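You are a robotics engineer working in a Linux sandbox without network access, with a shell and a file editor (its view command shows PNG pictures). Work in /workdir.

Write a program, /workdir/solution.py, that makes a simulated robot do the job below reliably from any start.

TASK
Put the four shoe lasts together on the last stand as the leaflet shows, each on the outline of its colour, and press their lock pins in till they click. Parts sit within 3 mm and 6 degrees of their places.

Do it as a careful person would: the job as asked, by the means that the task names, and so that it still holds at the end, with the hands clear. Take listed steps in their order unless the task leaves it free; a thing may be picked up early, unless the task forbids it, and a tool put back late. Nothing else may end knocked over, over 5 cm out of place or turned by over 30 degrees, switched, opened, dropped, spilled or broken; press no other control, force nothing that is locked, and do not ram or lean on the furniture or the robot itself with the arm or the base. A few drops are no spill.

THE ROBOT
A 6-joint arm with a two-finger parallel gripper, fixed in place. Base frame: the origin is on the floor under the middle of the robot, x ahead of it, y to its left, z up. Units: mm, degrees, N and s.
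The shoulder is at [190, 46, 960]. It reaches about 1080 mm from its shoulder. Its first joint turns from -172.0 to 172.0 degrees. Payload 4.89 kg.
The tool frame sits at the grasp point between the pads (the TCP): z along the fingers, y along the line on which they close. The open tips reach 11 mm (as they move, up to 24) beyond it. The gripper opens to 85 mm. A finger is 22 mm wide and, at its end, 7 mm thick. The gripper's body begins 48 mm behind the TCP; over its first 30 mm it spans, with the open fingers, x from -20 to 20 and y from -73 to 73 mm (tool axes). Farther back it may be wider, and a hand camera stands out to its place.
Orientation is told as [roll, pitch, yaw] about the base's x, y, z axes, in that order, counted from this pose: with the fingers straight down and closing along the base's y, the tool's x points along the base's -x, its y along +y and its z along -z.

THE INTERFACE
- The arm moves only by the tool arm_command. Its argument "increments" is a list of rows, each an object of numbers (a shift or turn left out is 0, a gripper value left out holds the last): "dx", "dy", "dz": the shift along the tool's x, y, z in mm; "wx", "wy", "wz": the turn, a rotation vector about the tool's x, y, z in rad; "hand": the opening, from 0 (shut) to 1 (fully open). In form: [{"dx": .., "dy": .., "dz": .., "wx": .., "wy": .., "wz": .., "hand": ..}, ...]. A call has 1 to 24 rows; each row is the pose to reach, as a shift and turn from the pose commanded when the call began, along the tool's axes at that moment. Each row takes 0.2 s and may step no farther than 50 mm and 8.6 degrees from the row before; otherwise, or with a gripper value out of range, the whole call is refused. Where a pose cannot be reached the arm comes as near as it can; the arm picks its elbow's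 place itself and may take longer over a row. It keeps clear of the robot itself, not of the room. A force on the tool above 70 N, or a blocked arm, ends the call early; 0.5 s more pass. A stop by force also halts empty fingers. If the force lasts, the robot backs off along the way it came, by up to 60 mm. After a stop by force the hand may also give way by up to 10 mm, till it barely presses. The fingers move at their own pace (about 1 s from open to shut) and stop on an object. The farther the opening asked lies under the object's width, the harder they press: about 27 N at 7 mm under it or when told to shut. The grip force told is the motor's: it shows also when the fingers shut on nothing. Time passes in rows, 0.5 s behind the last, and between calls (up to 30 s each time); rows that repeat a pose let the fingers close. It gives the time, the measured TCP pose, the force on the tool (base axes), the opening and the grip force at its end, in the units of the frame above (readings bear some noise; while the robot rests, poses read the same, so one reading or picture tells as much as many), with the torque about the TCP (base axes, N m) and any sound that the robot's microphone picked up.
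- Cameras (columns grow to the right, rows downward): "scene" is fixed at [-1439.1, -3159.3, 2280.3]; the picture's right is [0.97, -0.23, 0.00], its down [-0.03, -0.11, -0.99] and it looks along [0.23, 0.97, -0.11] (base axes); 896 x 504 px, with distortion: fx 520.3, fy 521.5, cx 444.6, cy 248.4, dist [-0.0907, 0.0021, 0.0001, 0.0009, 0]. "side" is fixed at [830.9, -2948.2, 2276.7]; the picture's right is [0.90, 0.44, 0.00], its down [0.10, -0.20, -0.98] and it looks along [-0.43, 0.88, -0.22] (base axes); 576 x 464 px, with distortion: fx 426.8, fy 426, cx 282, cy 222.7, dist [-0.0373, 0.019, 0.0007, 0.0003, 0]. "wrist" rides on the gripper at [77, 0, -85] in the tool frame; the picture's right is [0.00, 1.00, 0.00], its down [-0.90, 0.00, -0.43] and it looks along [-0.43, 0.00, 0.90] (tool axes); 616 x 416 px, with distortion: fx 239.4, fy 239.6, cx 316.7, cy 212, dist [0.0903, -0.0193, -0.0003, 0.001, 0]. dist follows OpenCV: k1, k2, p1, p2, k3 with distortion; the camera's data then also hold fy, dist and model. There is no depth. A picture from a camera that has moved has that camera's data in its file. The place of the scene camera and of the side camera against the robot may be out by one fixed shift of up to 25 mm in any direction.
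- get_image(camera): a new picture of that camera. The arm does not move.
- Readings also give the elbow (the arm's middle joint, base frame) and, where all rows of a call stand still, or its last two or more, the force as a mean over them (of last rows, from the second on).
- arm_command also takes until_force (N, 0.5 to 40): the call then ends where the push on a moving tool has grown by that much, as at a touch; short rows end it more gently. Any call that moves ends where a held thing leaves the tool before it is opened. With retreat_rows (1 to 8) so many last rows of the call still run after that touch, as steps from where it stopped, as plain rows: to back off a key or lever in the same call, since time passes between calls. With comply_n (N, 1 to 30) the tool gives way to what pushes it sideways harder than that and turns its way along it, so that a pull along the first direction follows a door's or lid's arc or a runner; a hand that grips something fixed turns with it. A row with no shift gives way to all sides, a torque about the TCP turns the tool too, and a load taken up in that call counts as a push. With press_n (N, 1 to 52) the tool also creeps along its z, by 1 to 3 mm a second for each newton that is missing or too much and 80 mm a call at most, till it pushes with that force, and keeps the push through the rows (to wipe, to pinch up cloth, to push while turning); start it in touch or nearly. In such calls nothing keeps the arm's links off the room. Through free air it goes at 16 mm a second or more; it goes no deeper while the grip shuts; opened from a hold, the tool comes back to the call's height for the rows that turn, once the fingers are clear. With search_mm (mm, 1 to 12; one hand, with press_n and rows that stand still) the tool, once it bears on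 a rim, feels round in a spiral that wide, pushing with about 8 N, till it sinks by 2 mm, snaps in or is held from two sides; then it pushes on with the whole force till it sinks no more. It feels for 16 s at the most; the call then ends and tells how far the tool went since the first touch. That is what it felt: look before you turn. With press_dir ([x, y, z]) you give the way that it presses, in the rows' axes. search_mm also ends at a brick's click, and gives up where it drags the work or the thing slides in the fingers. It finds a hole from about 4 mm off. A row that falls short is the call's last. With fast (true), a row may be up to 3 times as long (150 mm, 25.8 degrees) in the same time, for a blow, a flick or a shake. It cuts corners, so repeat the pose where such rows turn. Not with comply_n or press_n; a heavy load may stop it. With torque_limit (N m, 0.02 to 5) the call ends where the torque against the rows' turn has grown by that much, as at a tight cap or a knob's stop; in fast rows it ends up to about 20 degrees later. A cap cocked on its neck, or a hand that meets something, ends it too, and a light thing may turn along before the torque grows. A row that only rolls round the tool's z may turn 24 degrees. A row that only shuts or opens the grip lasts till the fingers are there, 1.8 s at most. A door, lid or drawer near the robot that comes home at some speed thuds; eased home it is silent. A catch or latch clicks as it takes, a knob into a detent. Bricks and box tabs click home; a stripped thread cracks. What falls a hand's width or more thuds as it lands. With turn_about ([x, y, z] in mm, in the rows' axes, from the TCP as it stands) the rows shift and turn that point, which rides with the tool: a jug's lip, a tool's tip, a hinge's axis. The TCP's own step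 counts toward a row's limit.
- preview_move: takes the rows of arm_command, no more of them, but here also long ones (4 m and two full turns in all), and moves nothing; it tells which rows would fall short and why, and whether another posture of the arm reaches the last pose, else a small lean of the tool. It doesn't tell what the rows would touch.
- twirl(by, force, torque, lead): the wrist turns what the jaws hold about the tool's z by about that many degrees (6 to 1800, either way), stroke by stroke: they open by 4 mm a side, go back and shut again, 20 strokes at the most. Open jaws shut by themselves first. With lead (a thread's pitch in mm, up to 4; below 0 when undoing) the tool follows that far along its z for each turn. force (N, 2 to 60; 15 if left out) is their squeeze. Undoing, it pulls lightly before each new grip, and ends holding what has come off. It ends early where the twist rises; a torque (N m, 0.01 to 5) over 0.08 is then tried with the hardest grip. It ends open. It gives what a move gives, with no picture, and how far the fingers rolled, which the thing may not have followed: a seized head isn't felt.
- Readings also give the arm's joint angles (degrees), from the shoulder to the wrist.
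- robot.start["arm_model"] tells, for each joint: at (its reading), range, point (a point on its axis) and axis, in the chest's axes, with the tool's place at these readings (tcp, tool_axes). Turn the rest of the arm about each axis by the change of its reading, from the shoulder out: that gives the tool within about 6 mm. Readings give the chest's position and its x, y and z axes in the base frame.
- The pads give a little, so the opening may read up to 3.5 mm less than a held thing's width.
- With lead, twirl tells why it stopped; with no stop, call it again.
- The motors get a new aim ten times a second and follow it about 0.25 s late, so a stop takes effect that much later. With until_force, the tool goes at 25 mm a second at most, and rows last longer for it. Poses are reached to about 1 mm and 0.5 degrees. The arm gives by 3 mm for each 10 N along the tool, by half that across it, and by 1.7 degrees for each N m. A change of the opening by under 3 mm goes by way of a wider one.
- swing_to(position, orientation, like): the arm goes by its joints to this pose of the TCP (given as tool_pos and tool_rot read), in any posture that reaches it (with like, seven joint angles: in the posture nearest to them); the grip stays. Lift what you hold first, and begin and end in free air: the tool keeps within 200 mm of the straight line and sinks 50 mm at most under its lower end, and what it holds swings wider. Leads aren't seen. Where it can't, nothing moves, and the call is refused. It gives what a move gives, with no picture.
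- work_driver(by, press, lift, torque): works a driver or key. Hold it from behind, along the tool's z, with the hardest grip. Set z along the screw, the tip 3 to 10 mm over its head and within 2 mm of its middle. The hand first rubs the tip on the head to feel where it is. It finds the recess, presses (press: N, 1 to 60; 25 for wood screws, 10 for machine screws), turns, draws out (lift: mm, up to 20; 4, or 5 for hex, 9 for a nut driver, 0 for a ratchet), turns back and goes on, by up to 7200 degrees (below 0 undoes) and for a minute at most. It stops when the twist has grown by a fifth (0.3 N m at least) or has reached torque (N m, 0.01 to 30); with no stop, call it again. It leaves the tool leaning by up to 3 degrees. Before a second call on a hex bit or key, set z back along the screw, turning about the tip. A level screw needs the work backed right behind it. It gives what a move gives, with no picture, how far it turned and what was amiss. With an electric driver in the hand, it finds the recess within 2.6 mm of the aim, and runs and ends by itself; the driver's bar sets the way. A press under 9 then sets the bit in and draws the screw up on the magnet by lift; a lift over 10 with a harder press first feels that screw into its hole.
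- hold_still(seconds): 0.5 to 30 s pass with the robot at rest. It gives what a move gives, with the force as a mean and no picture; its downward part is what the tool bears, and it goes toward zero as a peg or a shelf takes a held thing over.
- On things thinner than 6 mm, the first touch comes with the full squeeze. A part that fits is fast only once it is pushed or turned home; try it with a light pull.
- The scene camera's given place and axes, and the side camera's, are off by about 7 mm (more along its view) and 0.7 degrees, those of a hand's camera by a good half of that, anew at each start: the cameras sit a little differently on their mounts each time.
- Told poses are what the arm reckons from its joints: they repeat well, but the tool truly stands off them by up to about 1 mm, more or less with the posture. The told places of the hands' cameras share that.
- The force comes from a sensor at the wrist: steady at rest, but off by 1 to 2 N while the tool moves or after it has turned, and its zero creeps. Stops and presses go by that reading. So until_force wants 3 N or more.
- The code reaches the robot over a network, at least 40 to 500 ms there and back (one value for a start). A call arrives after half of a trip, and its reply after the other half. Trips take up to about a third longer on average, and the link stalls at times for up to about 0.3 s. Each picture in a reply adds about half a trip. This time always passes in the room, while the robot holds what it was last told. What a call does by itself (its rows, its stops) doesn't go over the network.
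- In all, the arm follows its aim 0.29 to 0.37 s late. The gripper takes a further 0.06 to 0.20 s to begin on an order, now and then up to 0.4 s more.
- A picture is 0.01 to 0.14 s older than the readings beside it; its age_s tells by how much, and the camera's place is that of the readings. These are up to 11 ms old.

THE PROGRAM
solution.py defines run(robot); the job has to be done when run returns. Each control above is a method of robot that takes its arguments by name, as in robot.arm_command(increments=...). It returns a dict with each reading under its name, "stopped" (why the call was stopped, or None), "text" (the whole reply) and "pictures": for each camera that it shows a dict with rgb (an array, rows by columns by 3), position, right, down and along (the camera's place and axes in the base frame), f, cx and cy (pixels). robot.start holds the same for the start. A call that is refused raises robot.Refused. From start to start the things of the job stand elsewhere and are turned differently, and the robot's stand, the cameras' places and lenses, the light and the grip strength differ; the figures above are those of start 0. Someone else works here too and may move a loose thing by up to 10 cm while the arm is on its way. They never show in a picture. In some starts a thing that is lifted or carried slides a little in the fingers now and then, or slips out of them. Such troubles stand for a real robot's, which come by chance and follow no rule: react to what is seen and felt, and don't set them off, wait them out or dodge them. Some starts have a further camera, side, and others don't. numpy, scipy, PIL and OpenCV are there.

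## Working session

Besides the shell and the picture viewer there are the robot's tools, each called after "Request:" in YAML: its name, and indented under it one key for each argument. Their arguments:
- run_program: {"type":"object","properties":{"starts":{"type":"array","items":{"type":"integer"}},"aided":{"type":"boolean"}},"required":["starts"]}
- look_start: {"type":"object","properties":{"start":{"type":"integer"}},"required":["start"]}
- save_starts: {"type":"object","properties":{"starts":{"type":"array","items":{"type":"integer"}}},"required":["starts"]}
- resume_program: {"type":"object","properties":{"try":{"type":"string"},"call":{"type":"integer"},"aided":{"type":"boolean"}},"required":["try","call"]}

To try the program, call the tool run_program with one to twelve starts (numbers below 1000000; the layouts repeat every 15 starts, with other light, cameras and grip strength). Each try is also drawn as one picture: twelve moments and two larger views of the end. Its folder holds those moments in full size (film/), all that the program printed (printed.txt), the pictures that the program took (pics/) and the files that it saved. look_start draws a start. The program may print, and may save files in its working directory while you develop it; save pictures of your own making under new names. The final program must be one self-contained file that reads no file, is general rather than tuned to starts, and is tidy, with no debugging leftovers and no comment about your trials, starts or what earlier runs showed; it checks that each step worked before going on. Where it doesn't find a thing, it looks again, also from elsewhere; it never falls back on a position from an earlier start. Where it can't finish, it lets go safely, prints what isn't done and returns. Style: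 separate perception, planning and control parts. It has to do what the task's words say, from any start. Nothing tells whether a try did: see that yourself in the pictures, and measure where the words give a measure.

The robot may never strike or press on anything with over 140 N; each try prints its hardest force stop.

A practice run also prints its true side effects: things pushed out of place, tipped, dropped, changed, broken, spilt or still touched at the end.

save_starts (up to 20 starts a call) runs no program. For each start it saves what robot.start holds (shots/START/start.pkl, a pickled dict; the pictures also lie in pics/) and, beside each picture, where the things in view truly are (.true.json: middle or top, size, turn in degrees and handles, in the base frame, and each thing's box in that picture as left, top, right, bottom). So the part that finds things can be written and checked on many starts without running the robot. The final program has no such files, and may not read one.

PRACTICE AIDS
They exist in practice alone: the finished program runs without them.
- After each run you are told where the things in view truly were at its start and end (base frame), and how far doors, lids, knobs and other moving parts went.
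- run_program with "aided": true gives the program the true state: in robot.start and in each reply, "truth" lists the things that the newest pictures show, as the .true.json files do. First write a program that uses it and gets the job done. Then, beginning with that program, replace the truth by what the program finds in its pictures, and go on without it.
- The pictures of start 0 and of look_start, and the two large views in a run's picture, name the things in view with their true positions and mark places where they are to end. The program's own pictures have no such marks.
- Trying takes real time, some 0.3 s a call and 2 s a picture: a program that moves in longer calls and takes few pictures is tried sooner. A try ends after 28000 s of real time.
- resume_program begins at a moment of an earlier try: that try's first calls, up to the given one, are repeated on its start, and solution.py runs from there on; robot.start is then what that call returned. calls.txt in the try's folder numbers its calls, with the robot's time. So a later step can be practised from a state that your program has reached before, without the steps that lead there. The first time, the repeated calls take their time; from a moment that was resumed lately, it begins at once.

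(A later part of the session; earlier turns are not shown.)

Request:
run_program:
  starts: [900031,900034,900038,900040]
  aided: true

```text
start 900031: the program ran to its end; ended at 1640 s after 735 calls; force stops 0; side effects: none; picture: runs/017_start900031/film.png
truly, at the start (base frame, mm): green last heel middle [592.0, 276.0, 774.0], turned 151.0 degrees; green last forepart middle [369.0, -461.0, 751.0], turned 109.0 degrees; green instep block middle [734.0, 365.0, 763.0], turned 159.0 degrees; yellow last heel middle [684.0, -214.0, 774.0], turned 155.0 degrees; yellow last forepart middle [432.0, 152.0, 751.0], turned 133.0 degrees; yellow instep block middle [544.0, -372.0, 763.0], turned -176.0 degrees; blue last heel middle [678.0, -92.0, 774.0], turned -153.0 degrees; blue last forepart middle [486.0, -477.0, 751.0], turned 19.0 degrees; blue instep block middle [453.0, 298.0, 763.0], turned -118.0 degrees; orange last heel middle [841.0, -358.0, 774.0], turned 149.0 degrees; orange last forepart middle [584.0, 158.0, 751.0], turned -77.0 degrees; orange instep block middle [549.0, -616.0, 763.0], turned -11.0 degrees; lock pin middle [344.0, -375.0, 755.0], turned -5.0 degrees; lock pin middle [420.0, -228.0, 755.0], turned 26.0 degrees; lock pin middle [317.0, -116.0, 755.0], turned -33.0 degrees; lock pin middle [582.0, -437.0, 755.0], turned 8.0 degrees
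truly, at the end (base frame, mm): green last heel middle [585.0, -3.0, 786.0], turned 178.0 degrees; green last forepart middle [521.0, -3.0, 763.0], turned 179.0 degrees; green instep block middle [535.0, -1.0, 797.0], turned 178.0 degrees; yellow last heel middle [586.0, -91.0, 786.0], turned -178.0 degrees; yellow last forepart middle [519.0, -93.0, 763.0], turned -179.0 degrees; yellow instep block middle [533.0, -95.0, 797.0], turned -175.0 degrees; blue last heel middle [587.0, -179.0, 786.0], turned 179.0 degrees; blue last forepart middle [515.0, -179.0, 763.0], turned 180.0 degrees; blue instep block middle [531.0, -179.0, 797.0], turned 180.0 degrees; orange last heel middle [588.0, -267.0, 786.0], turned -180.0 degrees; orange last forepart middle [513.0, -267.0, 763.0], turned 179.0 degrees; orange instep block middle [529.0, -267.0, 797.0], turned 180.0 degrees; lock pin middle [582.0, -91.0, 815.0], turned -2.0 degrees; lock pin middle [582.0, -267.0, 815.0], turned 29.0 degrees; lock pin middle [582.0, -3.0, 815.0], turned 5.0 degrees; lock pin middle [582.0, -179.0, 815.0], turned 10.0 degrees
placed 16 clicks 4 looks 208 t 1639.7 cpu 132 | t slipped o|125:blue instep slipped ou|133:orange instep slipped |143:blue instep slipped ou|173:lock pin slipped out o|184:lock pin slipped out o|194:lock pin slipped out o|208:Done: four lasts are t

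start 900034: the program ran to its end; ended at 1933 s after 697 calls; force stops 0; side effects: none; picture: runs/017_start900034/film.png
truly, at the start (base frame, mm): green last heel middle [844.0, 233.0, 774.0], turned -86.0 degrees; green last forepart middle [749.0, -279.0, 751.0], turned -141.0 degrees; green instep block middle [879.0, 127.0, 763.0], turned 81.0 degrees; yellow last heel middle [552.0, -240.0, 774.0], turned 66.0 degrees; yellow last forepart middle [943.0, 429.0, 751.0], turned 88.0 degrees; yellow instep block middle [809.0, -461.0, 763.0], turned -45.0 degrees; blue last heel middle [552.0, 451.0, 774.0], turned 106.0 degrees; blue last forepart middle [669.0, -437.0, 751.0], turned -79.0 degrees; blue instep block middle [847.0, 327.0, 763.0], turned 38.0 degrees; orange last heel middle [939.0, -233.0, 774.0], turned -111.0 degrees; orange last forepart middle [632.0, 305.0, 751.0], turned 178.0 degrees; orange instep block middle [1033.0, -254.0, 763.0], turned -119.0 degrees; lock pin middle [617.0, 96.0, 755.0], turned 49.0 degrees; lock pin middle [630.0, 193.0, 755.0], turned 25.0 degrees; lock pin middle [564.0, 175.0, 755.0], turned -147.0 degrees; pin block middle [570.0, 15.0, 749.0], turned -90.0 degrees
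truly, at the end (base frame, mm): green last heel middle [785.0, 147.0, 786.0], turned 180.0 degrees; green last forepart middle [721.0, 147.0, 763.0], turned 180.0 degrees; green instep block middle [736.0, 147.0, 797.0], turned 180.0 degrees; yellow last heel middle [786.0, 59.0, 786.0], turned 180.0 degrees; yellow last forepart middle [718.0, 58.0, 763.0], turned -180.0 degrees; yellow instep block middle [734.0, 59.0, 797.0], turned 180.0 degrees; blue last heel middle [787.0, -29.0, 786.0], turned 180.0 degrees; blue last forepart middle [716.0, -29.0, 763.0], turned -180.0 degrees; blue instep block middle [641.0, 88.0, 755.0], turned 9.0 degrees; orange last heel middle [788.0, -116.0, 786.0], turned -180.0 degrees; orange last forepart middle [712.0, -117.0, 763.0], turned 180.0 degrees; orange instep block middle [923.0, -266.0, 763.0], turned -146.0 degrees; lock pin middle [604.0, 98.0, 749.0], turned 94.0 degrees; lock pin middle [629.0, 188.0, 749.0], turned -11.0 degrees; lock pin middle [894.0, 41.0, 755.0], turned 137.0 degrees; last leaflet middle [1045.0, 35.0, 873.0], turned -85.0 degrees
placed 10 clicks 0 looks 249 t 1932.6 cpu 375 | art slipped|83:yellow forepart slipped|116:grip on yellow forepar|145:yellow forepart slippe|150:grip on yellow forepar|174:blue instep slipped ou|227:orange instep slipped |249:CRASH likely_pin_spots

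start 900038: the program ran to its end; ended at 600 s after 299 calls; force stops 0; side effects: none; picture: runs/017_start900038/film.png
truly, at the start (base frame, mm): green last heel middle [789.0, 507.0, 774.0], turned -47.0 degrees; green last forepart middle [889.0, -87.0, 751.0], turned -89.0 degrees; green instep block middle [895.0, 275.0, 763.0], turned 112.0 degrees; yellow last heel middle [667.0, -280.0, 774.0], turned -128.0 degrees; yellow last forepart middle [695.0, 296.0, 751.0], turned 104.0 degrees; yellow instep block middle [1001.0, -320.0, 763.0], turned 112.0 degrees; blue last heel middle [698.0, 198.0, 774.0], turned 171.0 degrees; blue last forepart middle [683.0, -422.0, 751.0], turned -147.0 degrees; blue instep block middle [808.0, 350.0, 763.0], turned 103.0 degrees; orange last heel middle [587.0, -236.0, 774.0], turned -22.0 degrees; orange last forepart middle [541.0, 202.0, 751.0], turned -170.0 degrees; orange instep block middle [799.0, -372.0, 763.0], turned -67.0 degrees; lock pin middle [528.0, -14.0, 755.0], turned 111.0 degrees; lock pin middle [518.0, -135.0, 755.0], turned -22.0 degrees; lock pin middle [730.0, -286.0, 755.0], turned 128.0 degrees; lock pin middle [601.0, 114.0, 755.0], turned -168.0 degrees
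truly, at the end (base frame, mm): green last heel middle [785.0, 97.0, 786.0], turned -180.0 degrees; green last forepart middle [917.0, -56.0, 751.0], turned -99.0 degrees; green instep block middle [895.0, 275.0, 763.0], turned 112.0 degrees; yellow last heel middle [786.0, 9.0, 786.0], turned -180.0 degrees; yellow last forepart middle [718.0, 9.0, 763.0], turned 180.0 degrees; yellow instep block middle [1001.0, -320.0, 763.0], turned 112.0 degrees; blue last heel middle [788.0, -79.0, 786.0], turned 180.0 degrees; blue last forepart middle [717.0, -79.0, 763.0], turned 179.0 degrees; blue instep block middle [808.0, 350.0, 763.0], turned 103.0 degrees; orange last heel middle [788.0, -167.0, 786.0], turned -180.0 degrees; orange last forepart middle [713.0, -167.0, 763.0], turned 180.0 degrees; orange instep block middle [799.0, -372.0, 763.0], turned -67.0 degrees; lock pin middle [518.0, -135.0, 755.0], turned -22.0 degrees; lock pin middle [730.0, -286.0, 755.0], turned 128.0 degrees; last leaflet middle [1049.0, -17.0, 873.0], turned -97.0 degrees; pin block middle [570.0, -35.0, 749.0], turned -90.0 degrees
placed 7 clicks 0 looks 106 t 599.8 cpu 39 | 50:yellow forepart slipped|55:green forepart slipped |106:Not done, as a forepar

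start 900040: the program ran to its end; ended at 2974 s after 1135 calls; force stops 0; side effects: sl pin on the floor; picture: runs/017_start900040/film.png
truly, at the start (base frame, mm): green last heel middle [755.0, 247.0, 774.0], turned 75.0 degrees; green last forepart middle [696.0, -444.0, 751.0], turned 145.0 degrees; green instep block middle [769.0, 164.0, 763.0], turned -94.0 degrees; yellow last heel middle [771.0, -708.0, 774.0], turned 9.0 degrees; yellow last forepart middle [524.0, 148.0, 751.0], turned -72.0 degrees; yellow instep block middle [863.0, -575.0, 763.0], turned 94.0 degrees; blue last heel middle [792.0, -22.0, 774.0], turned -41.0 degrees; blue last forepart middle [714.0, -556.0, 751.0], turned 6.0 degrees; blue instep block middle [646.0, 43.0, 763.0], turned -180.0 degrees; orange last heel middle [796.0, -386.0, 774.0], turned -86.0 degrees; orange last forepart middle [856.0, 159.0, 751.0], turned 84.0 degrees; orange instep block middle [988.0, -548.0, 763.0], turned -32.0 degrees; lock pin middle [812.0, -201.0, 755.0], turned -118.0 degrees
truly, at the end (base frame, mm): green last heel middle [736.0, -53.0, 786.0], turned -180.0 degrees; green last forepart middle [672.0, -55.0, 763.0], turned -178.0 degrees; green instep block middle [686.0, -53.0, 797.0], turned 179.0 degrees; yellow last heel middle [737.0, -141.0, 786.0], turned -180.0 degrees; yellow last forepart middle [669.0, -142.0, 763.0], turned -180.0 degrees; yellow instep block middle [684.0, -141.0, 797.0], turned -180.0 degrees; blue last heel middle [737.0, -229.0, 786.0], turned 180.0 degrees; blue last forepart middle [665.0, -230.0, 763.0], turned 180.0 degrees; blue instep block middle [681.0, -229.0, 797.0], turned 180.0 degrees; orange last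 heel middle [739.0, -317.0, 786.0], turned 179.0 degrees; orange last forepart middle [663.0, -314.0, 763.0], turned 177.0 degrees; orange instep block middle [680.0, -317.0, 797.0], turned 180.0 degrees; lock pin middle [732.0, -53.0, 815.0], turned 171.0 degrees; lock pin middle [732.0, -229.0, 815.0], turned -120.0 degrees; pin block middle [520.0, -185.0, 749.0], turned -90.0 degrees
placed 15 clicks 3 looks 388 t 2973.5 cpu 660 | t slipped o|96:green instep slipped ou|108:green instep has shift|120:yellow instep slipped |171:lock pin slipped out o|178:lock pin slipped out o|218:lock pin slipped out o|388:Not done, as a pin is
```

```bash
cd /workdir; ls; wc -l src/*.py; ls runs; ls runs/017
```

```text
build.sh
dev
m.png
m2.png
m_f.png
m_h.png
m_i.png
pics
runs
shots
solution.py
src
start0
   151 src/10_head.py
   279 src/20_models.py
   170 src/30_view.py
   105 src/35_stand.py
    81 src/38_bench.py
    87 src/40_parts.py
   162 src/42_search.py
   185 src/45_pins.py
   148 src/48_track.py
    75 src/60_kin.py
   143 src/62_room.py
   279 src/64_grasps.py
    87 src/70_arm.py
   512 src/72_job.py
  2464 total
002_start12
003_start12
004_start12
005_start12
006_start12
007_start27
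007_start42
008_start27
009_start45
009_start46
009_start47
009_start48
010_start49
010_start50
010_start51
010_start52
010_start53
010_start54
010_start55
010_start56
010_start57
010_start58
010_start59
011_start61
011_start63
012_start12
012_start64
012_start66
012_start67
012_start70
012_start900001
012_start900007
012_start900014
013_start67
014_start101
014_start103
014_start105
014_start107
015_start107
015_start120
015_start121
015_start122
015_start123
015_start124
015_start125
015_start126
016_start900017
016_start900018
016_start900022
016_start900026
017_start900031
017_start900034
017_start900038
017_start900040ls: cannot access 'runs/017': No such file or directory
```

```bash
cd /workdir; cat src/70_arm.py src/72_job.py
```

```text
# ======================================================================================
# Control: the arm
# ======================================================================================

class Mishap(Exception):
    """A step went wrong in a way that a new look and a new plan may mend."""


class CannotFinish(Exception):
    """There is no way on."""


class Arm:
    """Sends poses to the robot and keeps its latest readings.

    Rows count from the measured pose, so each call makes up for what the last one missed.
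    """

    MOST_ROWS = 24
    STIFFNESS = 2.3  # N for each mm that the aim lies beyond a contact

    def __init__(self, robot):
        self.robot = robot
        self.kinematics = Kinematics(robot.start)
        self.mount_error = np.eye(4)
        self.clicks = 0
        self._reading_errors = [np.zeros(6)]
        self._read(robot.start)

    def _read(self, reply):
        axes = Rotation.from_euler("xyz", reply["tool_rot"], degrees=True).as_matrix()
        self._reading = frame(reply["tool_pos"], axes @ FINGERS_DOWN)
        self.gap = float(reply["finger_gap"])
        self.clicks += any(word in str(reply.get("heard")) for word in ("snap", "click"))
        return reply

    @property
    def pose(self):
        """The tool's pose, rid of the readings' steady error against the camera's place."""
        return nudged(self._reading, np.mean(self._reading_errors, axis=0), self._reading[:3, 3])

    def look(self):
        view = View(self.robot.get_image(camera="wrist")["pictures"]["wrist"], self.gap, self.mount_error)
        self._reading_errors.append(step_between(self._reading, view.tool, self._reading[:3, 3]))
        return view

    def follow(self, poses, gap=None, **options):
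        """Runs through the poses; tells whether the arm got to the end."""
        hand = {} if gap is None else {"hand": float(np.clip(gap / FULL_GAP, 0, 1))}
        for first in range(0, len(poses), self.MOST_ROWS):
            rows = []
            for change in inverse(poses[first - 1] if first else self.pose) @ poses[first:first + self.MOST_ROWS]:
                values = np.r_[change[:3, 3], np.radians(rotation_vector(change[:3, :3]))]
                rows.append(dict(zip(("dx", "dy", "dz", "wx", "wy", "wz"), np.round(values, 6).tolist()), **hand))
            try:
                reply = self._read(self.robot.arm_command(increments=rows, **options))
            except self.robot.Refused as refusal:
                raise Mishap(f"a move was refused: {refusal}") from refusal
            if reply["stopped"] or "out of reach" in reply["text"]:
                return False
        return True

    def move(self, goals, strides=(40.0,), gap=None, **options):
        """Goes through the goals in straight lines, with a row's stride for each; the last holds on."""
        poses = [self.pose]
        for goal, stride in zip(goals, itertools.chain(strides, itertools.repeat(strides[-1]))):
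            poses += self.kinematics.between(poses[-1], goal, stride)
        return self.follow(poses[1:] + poses[-1:], gap, **options)

    def lower(self, goal, force):
        """Goes to a goal, slowly at the end, unless something pushes back first."""
        way = (self.pose - goal)[:3, 3]
        if length(way) < 14:
            return self.move([goal], (2.0,), until_force=force)
        return self.move([shifted(goal, 10 * unit(way)), goal], (5.0, 2.0), until_force=force)

    def feel_in(self):
        """Feels round, pressing lightly down, till the held part sinks into the opening that it bears on."""
        self.follow([self.pose] * 2, press_n=9, search_mm=5, press_dir=(-self.pose[2, :3]).tolist())

    def grip(self, gap):
        self.follow([self.pose], gap)

    def height_over(self, pose):
        return self.pose[2, 3] - pose[2, 3]


# ======================================================================================
# Control: looking round
# ======================================================================================

BENCH_HEIGHTS = np.arange(690, 820, 12)
# Views of the stand (yaw, lean, distance) and of the bench beside it (place along it, yaw).
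STAND_VIEWS = ((0, -12, 300), (80, 28, 280), (90, -5, 360), (0, 28, 250),
               (-80, 28, 280), (-90, -5, 360), (-165, 0, 380))
BENCH_VIEWS = ((230, -90), (430, -90), (380, 0), (-380, 0), (-430, 90), (-230, 90))


class Lookout:
    """Takes the camera round and keeps the scene up to date."""

    def __init__(self, arm):
        self.arm, self.kinematics = arm, arm.kinematics
        self.scene = None
        self.leads = []  # places where missing parts may be
        self.alarms = []  # places where a part seemed to be gone
        self.surveys = 0

    def room(self, *without):
        return Room(self.scene, self.kinematics, without)

    def travel(self, goal, gap=FULL_GAP):
        """Takes the empty hand to a pose, over the tops of all parts."""
        way = self.room().route(self.arm.pose, goal, gap, height=self.scene.stand[2, 3] + 120)
        if way is None:
            raise Mishap("there is no free way for the hand")
        if abs(self.arm.gap - gap) > 3 and self.arm.height_over(way[0]) < -5:
            self.arm.move(way[:1], (25.0,))
        if not self.arm.move(way, gap=gap):
            raise Mishap("the arm was stopped on its way")

    def look_at(self, target, distance):
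        """Up to three views of a place, from different sides."""
        return self._views_from(self.room().viewpoints(target, distance, 3, self.arm.pose))

    def _views_from(self, poses):
        views = []
        for pose in poses:
            if self.room().clearance(pose, FULL_GAP) > 15:
                with suppress(Mishap):
                    self.travel(pose)
                    views.append(self.arm.look())
        return views

    def _facing(self, point, yaw, lean, distance):
        turn = heading(-self.scene.stand[:3, 0]) + yaw
        return looking_at(apply(self.scene.stand, point), tool_axes(turn, lean, turn), distance)

    def _find_stand(self):
        self.arm.move([shifted(self.arm.pose, UP * max(1100 - self.arm.pose[2, 3], 0))])
        for reach, bearing in itertools.product((560, 680, 450), (-12, -45, 20, 55, -80)):
            spot = self.kinematics.base * [1, 1, 0] + rotation(z=bearing) @ [reach, 0, 1060]
            self.arm.move([frame(spot, tool_axes(bearing, 10, bearing))], gap=FULL_GAP)
            view = self.arm.look()
            stand = find_stand(view, BENCH_HEIGHTS)
            if stand is not None:
                self.scene = Scene(stand)
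                return view
        raise CannotFinish("the last stand was not found")

    def _find_leaflet(self):
        for y in (0, -120, 120):
            for view in self._views_from([self._facing((-190, y, 110), 0, 35, 350)]):
                self.scene.leaflet = find_leaflet(view, self.scene)
                if self.scene.leaflet is not None:
                    return view
        raise CannotFinish("the leaflet was not found")

    def _calibrate(self, views):
        for turn in (0, 25, -25):
            views += self._views_from([self._facing((35, 0, 0), yaw + turn, *rest) for yaw, *rest in STAND_VIEWS])
            calibration = calibrate(views, self.scene.stand)
            if calibration is not None:
                self.arm.mount_error, self.scene.stand = calibration
                return views
        raise CannotFinish("the stand's outlines could not be measured")

    def begin(self):
        """Finds the stand, learns how the camera sits on the hand and surveys the bench."""
        stand_view, leaflet_view = self._find_stand(), self._find_leaflet()
        views = self._calibrate([stand_view]) + [leaflet_view]
        for view in views:
            view.set_mount_error(self.arm.mount_error)
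        self.scene.leaflet = find_leaflet(leaflet_view, self.scene, least=0.0)
        self.survey(views)

    def survey(self, views=None):
        """Looks over the whole bench, each time from other sides."""
        x, turn = ((20, 0), (-150, 30), (120, -30))[self.surveys % 3]
        self.surveys += 1
        views = views or self.look_at(apply(self.scene.stand, (x, 0, 0)), 340)
        views += self._views_from([self._facing((x, y, -12), yaw + turn, 8, 380) for y, yaw in BENCH_VIEWS])
        block = find_block(views, self.scene)
        if block is not None:
            self.scene.block = block
        self.update(views)

    def inspect(self):
        """Looks at the stand; tells whether all parts that were fitted are still there."""
        fitted = [part for part in self.scene.parts if part.placed]
        self.update(self.look_at(apply(self.scene.stand, (20, 0, 20)), 280))
        return all(part in self.scene.parts for part in fitted)

    def lose(self, part):
        """Forgets where a part is, and notes to look round there."""
        self.scene.parts.remove(part)
        self.leads.insert(0, np.r_[part.centre[:2], self.scene.stand[2, 3]])

    def verify(self, views):
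        """Tells whether the views agree with the scene; parts that they lack are lost.

        A fitted part gets a closer look first. A part that has been doubted twice in one
        place, and is still there, is not doubted further.
        """
        doubted = [part for part in self.scene.parts
                   if sum(length(part.centre - alarm) < 4 for alarm in self.alarms) < 2
                   and is_gone(views, part, self.scene)]
        for part in doubted:
            self.alarms.append(part.centre)
            if not part.placed or is_gone(self.look_at(part.centre, 230), part, self.scene):
                self.lose(part)
        return not doubted

    def trust_anew(self, part):
        """Forgets earlier doubts about the place that a part has just taken."""
        self.alarms = [alarm for alarm in self.alarms if length(part.centre - alarm) >= 4]

    def update(self, views):
        """Drops the parts that have gone and adds those that have turned up."""
        self.verify(views)
        for _ in range(3):
            known = list(self.scene.parts)
            doubtful = find_missing_parts(views, self.scene)
            unsure = [part for part in self.scene.others(*known) if not part.placed
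                      and (tilt_of(part.pose) > 3 or known and part.kind == "pin")]
            if all([self.study(part) for part in unsure]):
                break
        self.leads += doubtful

    def study(self, part):
        """Measures a part from close by; tells whether it is there, and drops it if it isn't."""
        views, others = self.look_at(part.centre, 200), self.scene.others(part)
        if len(views) < 2:
            return True
        seen, score = refit(views, part, self.scene, others, ANY_WAY if tilt_of(part.pose) > 3 else ON_ITS_BASE)
        rested = at_rest(seen, self.scene)
        if score < 0.5:
            self.scene.parts.remove(part)
            self.scene.mirages.append(part.centre)
        part.pose = refit(views, rested, self.scene, others, ON_ITS_BASE)[0].pose if rested else seen.pose
        return score >= 0.5

    def follow_leads(self):
        """Looks closely at the places where missing parts may be."""
        visited = []
        while self.leads and not self.scene.complete and len(visited) < 4:
            lead = self.leads.pop(0)
            if all(length((lead - place)[:2]) > 40 for place in visited):
                visited.append(lead)
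                self.update(self.look_at(lead, 250))
        self.leads = []


# ======================================================================================
# Control: handling parts
# ======================================================================================

SEAT_TOLERANCE = 1.5
AIM_SHIFTS = ((0, 0), (0, 0), (1.3, 0), (-1.3, 0), (0, 1.3), (0, -1.3))  # for one try after another


class Handler:
    """Carries out one planned move, checking each step."""

    def __init__(self, lookout, planner, move, aim_shifts):
        self.lookout, self.arm, self.scene, self.planner = lookout, lookout.arm, lookout.scene, planner
        self.move, self.part, self.aim_shifts = move, move.part, aim_shifts
        self.others = self.scene.others(self.part)
        self.room = lookout.room(self.part)
        self.pick = None  # the tool's pose where it takes the part
        self.held = None  # the part's pose in the tool frame
        self.width = None  # the opening at which it was gripped

    def carry_out(self):
        self.approach()
        try:
            {"fit": self.fit, "park": self.park, "rake": self.rake}[self.move.action]()
        finally:
            if self.held is not None:
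                self.put_aside()

    def approach(self):
        """Looks at the part from just above and comes down round it."""
        part, grasp = self.part, self.move.grasp
        tool = part.pose @ grasp.pose
        self.lookout.travel(self.room.raised(tool, tool[2, 3] + 85))
        view = self.arm.look()
        if not self.lookout.verify([view]):
            raise Mishap("something has been moved")
        seen, score = refit([view], part, self.scene, self.others, ON_ITS_BASE)
        if score < (0.35 if part.kind == "pin" else 0.55):
            self.lookout.lose(part)
            raise Mishap(f"the {part.name} is not as it was")
        moved, part.pose = part.offset(seen.pose), seen.pose
        self.pick = part.pose @ grasp.pose
        if moved > 7 or moved > 2 and self.room.clearance(shifted(self.pick, 4 * UP), self.move.gap) < 1:
            raise Mishap(f"the {part.name} has shifted")
        self.arm.grip(self.move.gap)
        self.arm.move([shifted(self.pick, 45 * UP)], (10.0,), until_force=6)
        if self.arm.move([shifted(self.pick, 6 * UP)], (10.0,), until_force=6):
            self.arm.lower(self.pick, 5)
        if length((self.arm.pose - self.pick)[:3, 3]) > 2.5:
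            self.abandon(f"the fingers met something at the {part.name}")

    def grip(self):
        """Shuts the fingers and notes how the part sits in them."""
        self.arm.grip(0)
        if self.part.kind == "pin":
            held, score = inverse(self.arm.pose) @ self.part.pose, 1.0
            held[1, 3] -= apply(held, self.part.shape.centre)[1]
        else:
            view = self.arm.look()
            seen, score = refit([view], self.part, self.scene, self.others, SQUEEZED)
            held = inverse(view.tool) @ seen.pose
        if abs(self.arm.gap - self.move.grasp.width) > 6.5 or score < 0.3:
            self.arm.grip(max(self.move.gap, self.arm.gap + 6))
            self.abandon(f"the grip on the {self.part.name} is not as planned")
        self.held, self.width = held, self.arm.gap

    def withdraw(self):
        self.held, tool = None, self.arm.pose
        self.arm.move([self.room.raised(tool, tool[2, 3] + rise) for rise in (30, 80)], (15.0, 30.0))

    def abandon(self, reason):
        self.withdraw()
        self.lookout.lose(self.part)
        raise Mishap(reason)

    def feel_hold(self):
        self.part.pose = self.arm.pose @ self.held
        if self.arm.gap < 5:
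            self.abandon(f"the {self.part.name} slipped out of the fingers")
        if abs(self.arm.gap - self.width) > 7:
            raise Mishap(f"the {self.part.name} has slid far in the fingers")

    def check_hold(self, least=0.0):
        """Looks how the part sits in the fingers now; tells how far it has slid, if by the least or more.

        A pin is too small to slide far and stay in the fingers: it is fitted by feel.
        """
        self.feel_hold()
        if self.part.kind == "pin":
            return 0.0
        view = self.arm.look()
        self.part.pose = view.tool @ self.held
        seen = in_hand(view, self.part, self.scene, self.others)
        if seen is None:
            raise Mishap(f"the {self.part.name} has turned in the fingers")
        slid = self.part.offset(seen.pose)
        if slid < least:
            return 0.0
        self.part.pose, self.held = seen.pose, inverse(view.tool) @ seen.pose
        return slid

    def tool_for(self, pose):
        return pose @ inverse(self.held)

    def carry(self, tool, sag=0.0):
        """Takes the tool to a pose, leaving room for the part to hang lower by so much."""
        load = apply(self.held, self.part.shape.hull)
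        way = self.room.route(self.arm.pose, tool, self.arm.gap, np.vstack([load, load - sag * tool[2, :3]]))
        return way is not None and self.arm.move(way, (15.0, 30.0))

    def carry_over(self, shift):
        """Carries the part to a place in free air near its goal, and makes up for any slide."""
        for _ in range(3):
            arrived = self.carry(self.tool_for(shifted(self.move.goal, shift)))
            slid = self.check_hold()
            if self.room.clearance(self.tool_for(shifted(self.move.goal, 5 * UP)), self.arm.gap) < -1:
                break
            if arrived and slid < 3:
                return
        raise Mishap(f"the {self.part.name} cannot be put down as it is held")

    def set_down(self, goal, force):
        """Lowers the part till it bears; tells how far above its goal that was."""
        self.arm.lower(self.tool_for(shifted(goal, -2.5 * UP)), force)
        self.feel_hold()
        return self.height_over(goal)

    def release(self):
        grasp = Grasp(inverse(self.held), self.arm.gap, 0.0, False)
        opening = self.room.opening(self.part.at(shifted(self.part.pose, 3 * UP)), grasp)
        self.arm.grip(opening[0] if opening else self.arm.gap + 10)
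        self.withdraw()

    def put_aside(self):
        """Sets the part down by feel, however it may hang, to be looked at and gripped anew."""
        self.part.pose = self.pick @ inverse(self.move.grasp.pose)
        refuge = self.planner.refuge(self.part, self.pick)
        self.carry(shifted(refuge, 70 * UP), sag=45)
        if self.arm.gap >= 5:
            self.arm.lower(shifted(self.arm.pose, -self.arm.height_over(refuge) * UP), 4)
            self.arm.grip(max(self.move.gap, self.arm.gap + 6) if refuge is self.pick else FULL_GAP)
        self.part.pose = self.arm.pose @ self.held
        self.withdraw()
        self.lookout.lose(self.part)

    def rake(self):
        stroke = (self.move.goal - self.part.pose)[:3, 3]
        self.arm.move([shifted(self.pick, stroke)], (6.0,), until_force=10)
        self.arm.move([shifted(self.arm.pose, -5 * unit(stroke))])
        self.part.pose = self.move.goal
        self.withdraw()
        self.lookout.lose(self.part)

    def park(self):
        self.grip()
        self.carry_over(22 * UP)
        self.set_down(self.move.goal, 4)
        self.release()
        self.part.pose = self.move.goal
        if tilt_of(self.move.goal) > 3:
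            self.lookout.lose(self.part)
        else:
            self.lookout.verify([self.arm.look()])

    def enter(self, mouth):
        """Lowers the part into the mouth of its guided way; tells whether it went in.

        A part that catches on the rim tilts in the fingers. It is set straight at once: lifted
        as it is, it could be wedged in the heel and take that along.
        """
        if not self.arm.move([self.tool_for(shifted(mouth, 16 * UP))], (20.0,)):
            return False
        free = self.arm.lower(self.tool_for(shifted(mouth, 4 * UP)), 5)
        for _ in range(2):
            self.feel_hold()
            deeper = self.tool_for(shifted(mouth, (min(self.height_over(mouth), 0) - 7) * UP))
            if not (free and self.arm.lower(deeper, 6)) or self.arm.height_over(deeper) > 2.5:
                self.feel_hold()
                self.arm.feel_in()
            if not self.check_hold(least=4.5):
                return self.height_over(mouth) < -3
            self.arm.move([self.tool_for(frame(self.part.pose[:3, 3], mouth[:3, :3]))], (2.0,), until_force=8)
            self.feel_hold()
            if self.height_over(mouth) > -1.5 or length((self.part.pose - mouth)[:2, 3]) > 4:
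                break
        return False

    def height_over(self, pose):
        return self.part.pose[2, 3] - pose[2, 3]

    def fit(self):
        self.grip()
        part, goal = self.part, self.move.goal
        place = self.scene.nearest_place(part.at(goal))
        mouth = frame(place[:3, 3] + ENTRY[part.kind] * UP, goal[:3, :3])
        hover = shifted(mouth, 20 * UP)
        # Foreparts and insteps are looked at a little ahead of their heels, which have their colour.
        ahead = place[:3, 0] * (60 if part.kind in ("forepart", "instep") else 0)
        for shift in itertools.islice(self.aim_shifts, 1 if part.kind == "pin" else 3):
            self.carry_over((hover - goal)[:3, 3] + ahead)
            aside = place[:3, :2] @ shift
            if self.enter(shifted(mouth, aside)):
                height = self.set_down(shifted(goal, aside), 12) if self.height_over(goal) > 0 else 0.0
                self.release()
                part.placed, part.home = True, part.kind != "pin" and abs(height) < SEAT_TOLERANCE
                part.pose = place if part.home or part.kind == "pin" else shifted(place, height * UP)
                self.lookout.trust_anew(part)
                self.lookout.verify([self.arm.look()])
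                return
            self.arm.move([shifted(self.arm.pose, -self.arm.height_over(self.tool_for(hover)) * UP)], (5.0,))
            self.feel_hold()
        raise Mishap(f"the {part.name} would not go in")


# ======================================================================================
# Control: the job
# ======================================================================================

PRESS_POINTS = {"heel": (-18, 0, 68), "forepart": (23, 0, 22), "instep": (12, 0, 46), "pin": (0, 0, PIN_LENGTH)}
MOST_STEPS, MOST_SEARCHES = 90, 4


class Job:
    """Works through the leaflet's steps: all heels, all foreparts, all insteps, all pins."""

    def __init__(self, robot):
        self.arm = Arm(robot)
        self.lookout = Lookout(self.arm)
        self.spoiled_grasps = defaultdict(list)
        self.aim_shifts = defaultdict(lambda: itertools.cycle(AIM_SHIFTS))
        self.clicked = set()
        self.searches = 0

    @property
    def scene(self):
        return self.lookout.scene

    def open_places(self):
        return [(kind, colour) for kind in STAGES for colour in COLOURS
                if not (self.scene and getattr(self.scene.occupant(kind, colour), "home", False))]

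    def work(self):
        self.lookout.begin()
        inspected = STAGES[0]
        for _ in range(MOST_STEPS):
            try:
                self.recover()
                stage = next((kind for kind, _ in self.open_places()), None)
                if stage != inspected:
                    if self.lookout.inspect():
                        inspected = stage
                elif stage is None:
                    return
                else:
                    self.advance(stage)
            except Mishap as mishap:
                print(f"Trying again: {mishap}.")
        raise CannotFinish("too many steps went wrong")

    def recover(self):
        """Looks for parts that have just gone missing: near where they were, then everywhere."""
        if self.lookout.leads:
            self.lookout.follow_leads()
            if not self.scene.complete:
                self.lookout.survey()
                self.lookout.follow_leads()

    def advance(self, kind):
        """Takes the next step with the parts of one kind."""
        for part in self.scene.parts:
            if part.kind == kind and part.placed and not part.home:
                return self.press_home(part)
        planner = Planner(self.scene, self.arm.kinematics, self.spoiled_grasps)
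        move = planner.next_move(kind)
        if move is None:
            return self.search_again(kind)
        clicks = self.arm.clicks
        try:
            Handler(self.lookout, planner, move, self.aim_shifts[move.part.name]).carry_out()
        except Mishap:
            self.spoiled_grasps[move.part.name].append(move.grasp)
            raise
        if move.action == "fit":
            del self.aim_shifts[move.part.name]
            if kind == "pin" and self.arm.clicks > clicks:
                self.clicked.add(self.scene.nearest_colour(move.part))

    def search_again(self, kind):
        self.searches += 1
        if self.searches > MOST_SEARCHES:
            raise CannotFinish(f"a {kind} is missing or cannot be reached")
        for part in [part for part in self.scene.parts if part.kind == kind and not part.placed]:
            self.lookout.lose(part)
        self.scene.mirages = []
        self.lookout.survey()
        self.lookout.follow_leads()

    def press(self, part, force):
        """Presses on a part with the shut finger tips; tells how far above its seat it stayed."""
        place = self.scene.nearest_place(part)
        point = apply(place, PRESS_POINTS[part.kind]) + UP * finger_reach(0)
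        neutral = self.arm.kinematics.neutral_yaw(point)
        tool = frame(point, tool_axes(neutral + wrapped(2 * (heading(place[:3, 0]) - neutral)) / 2))
        above = shifted(tool, (ENTRY[part.kind] + 14) * UP)
        if self.arm.gap > 3 or length((self.arm.pose - above)[:2, 3]) > 10:
            self.lookout.travel(self.lookout.room().raised(above, place[2, 3] + 120), gap=0)
            self.arm.grip(0)
        self.arm.move([above], (15.0,))
        depth = force / Arm.STIFFNESS
        self.arm.lower(shifted(tool, -depth * UP), min(force + 12, 40))
        height = self.arm.height_over(tool)
        self.arm.move([shifted(above, depth * UP)], (12.0,))
        return height

    def press_home(self, part):
        """Presses a part in till it is felt to be seated, or a pin till it is heard to click."""
        colour = self.scene.nearest_colour(part)
        for force in (15, 30):
            clicks = self.arm.clicks
            height = self.press(part, force)
            if part.kind == "pin" and self.arm.clicks > clicks:
                self.clicked.add(colour)
            if height < -2 * SEAT_TOLERANCE:
                self.lookout.lose(part)
                raise Mishap(f"the {part.name} is not in its place")
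            part.home = colour in self.clicked if part.kind == "pin" else height < SEAT_TOLERANCE
            part.pose = shifted(self.scene.nearest_place(part), (0 if part.home else height) * UP)
            if part.home:
                return
        part.placed = False
        raise Mishap(f"the {part.name} does not go home")

    def stand_clear(self):
        if self.scene is not None:
            self.arm.move([self.lookout.room().raised(self.arm.pose, self.scene.stand[2, 3] + 200)])


def run(robot):
    job = Job(robot)
    try:
        job.work()
        print("Done: four lasts are together on their outlines, and their pins have clicked.")
    except (CannotFinish, Mishap) as reason:
        left = ", ".join(f"{colour} {kind}" for kind, colour in job.open_places())
        print(f"Not done, as {reason}. Still to be fitted: {left}.")
    job.stand_clear()
```

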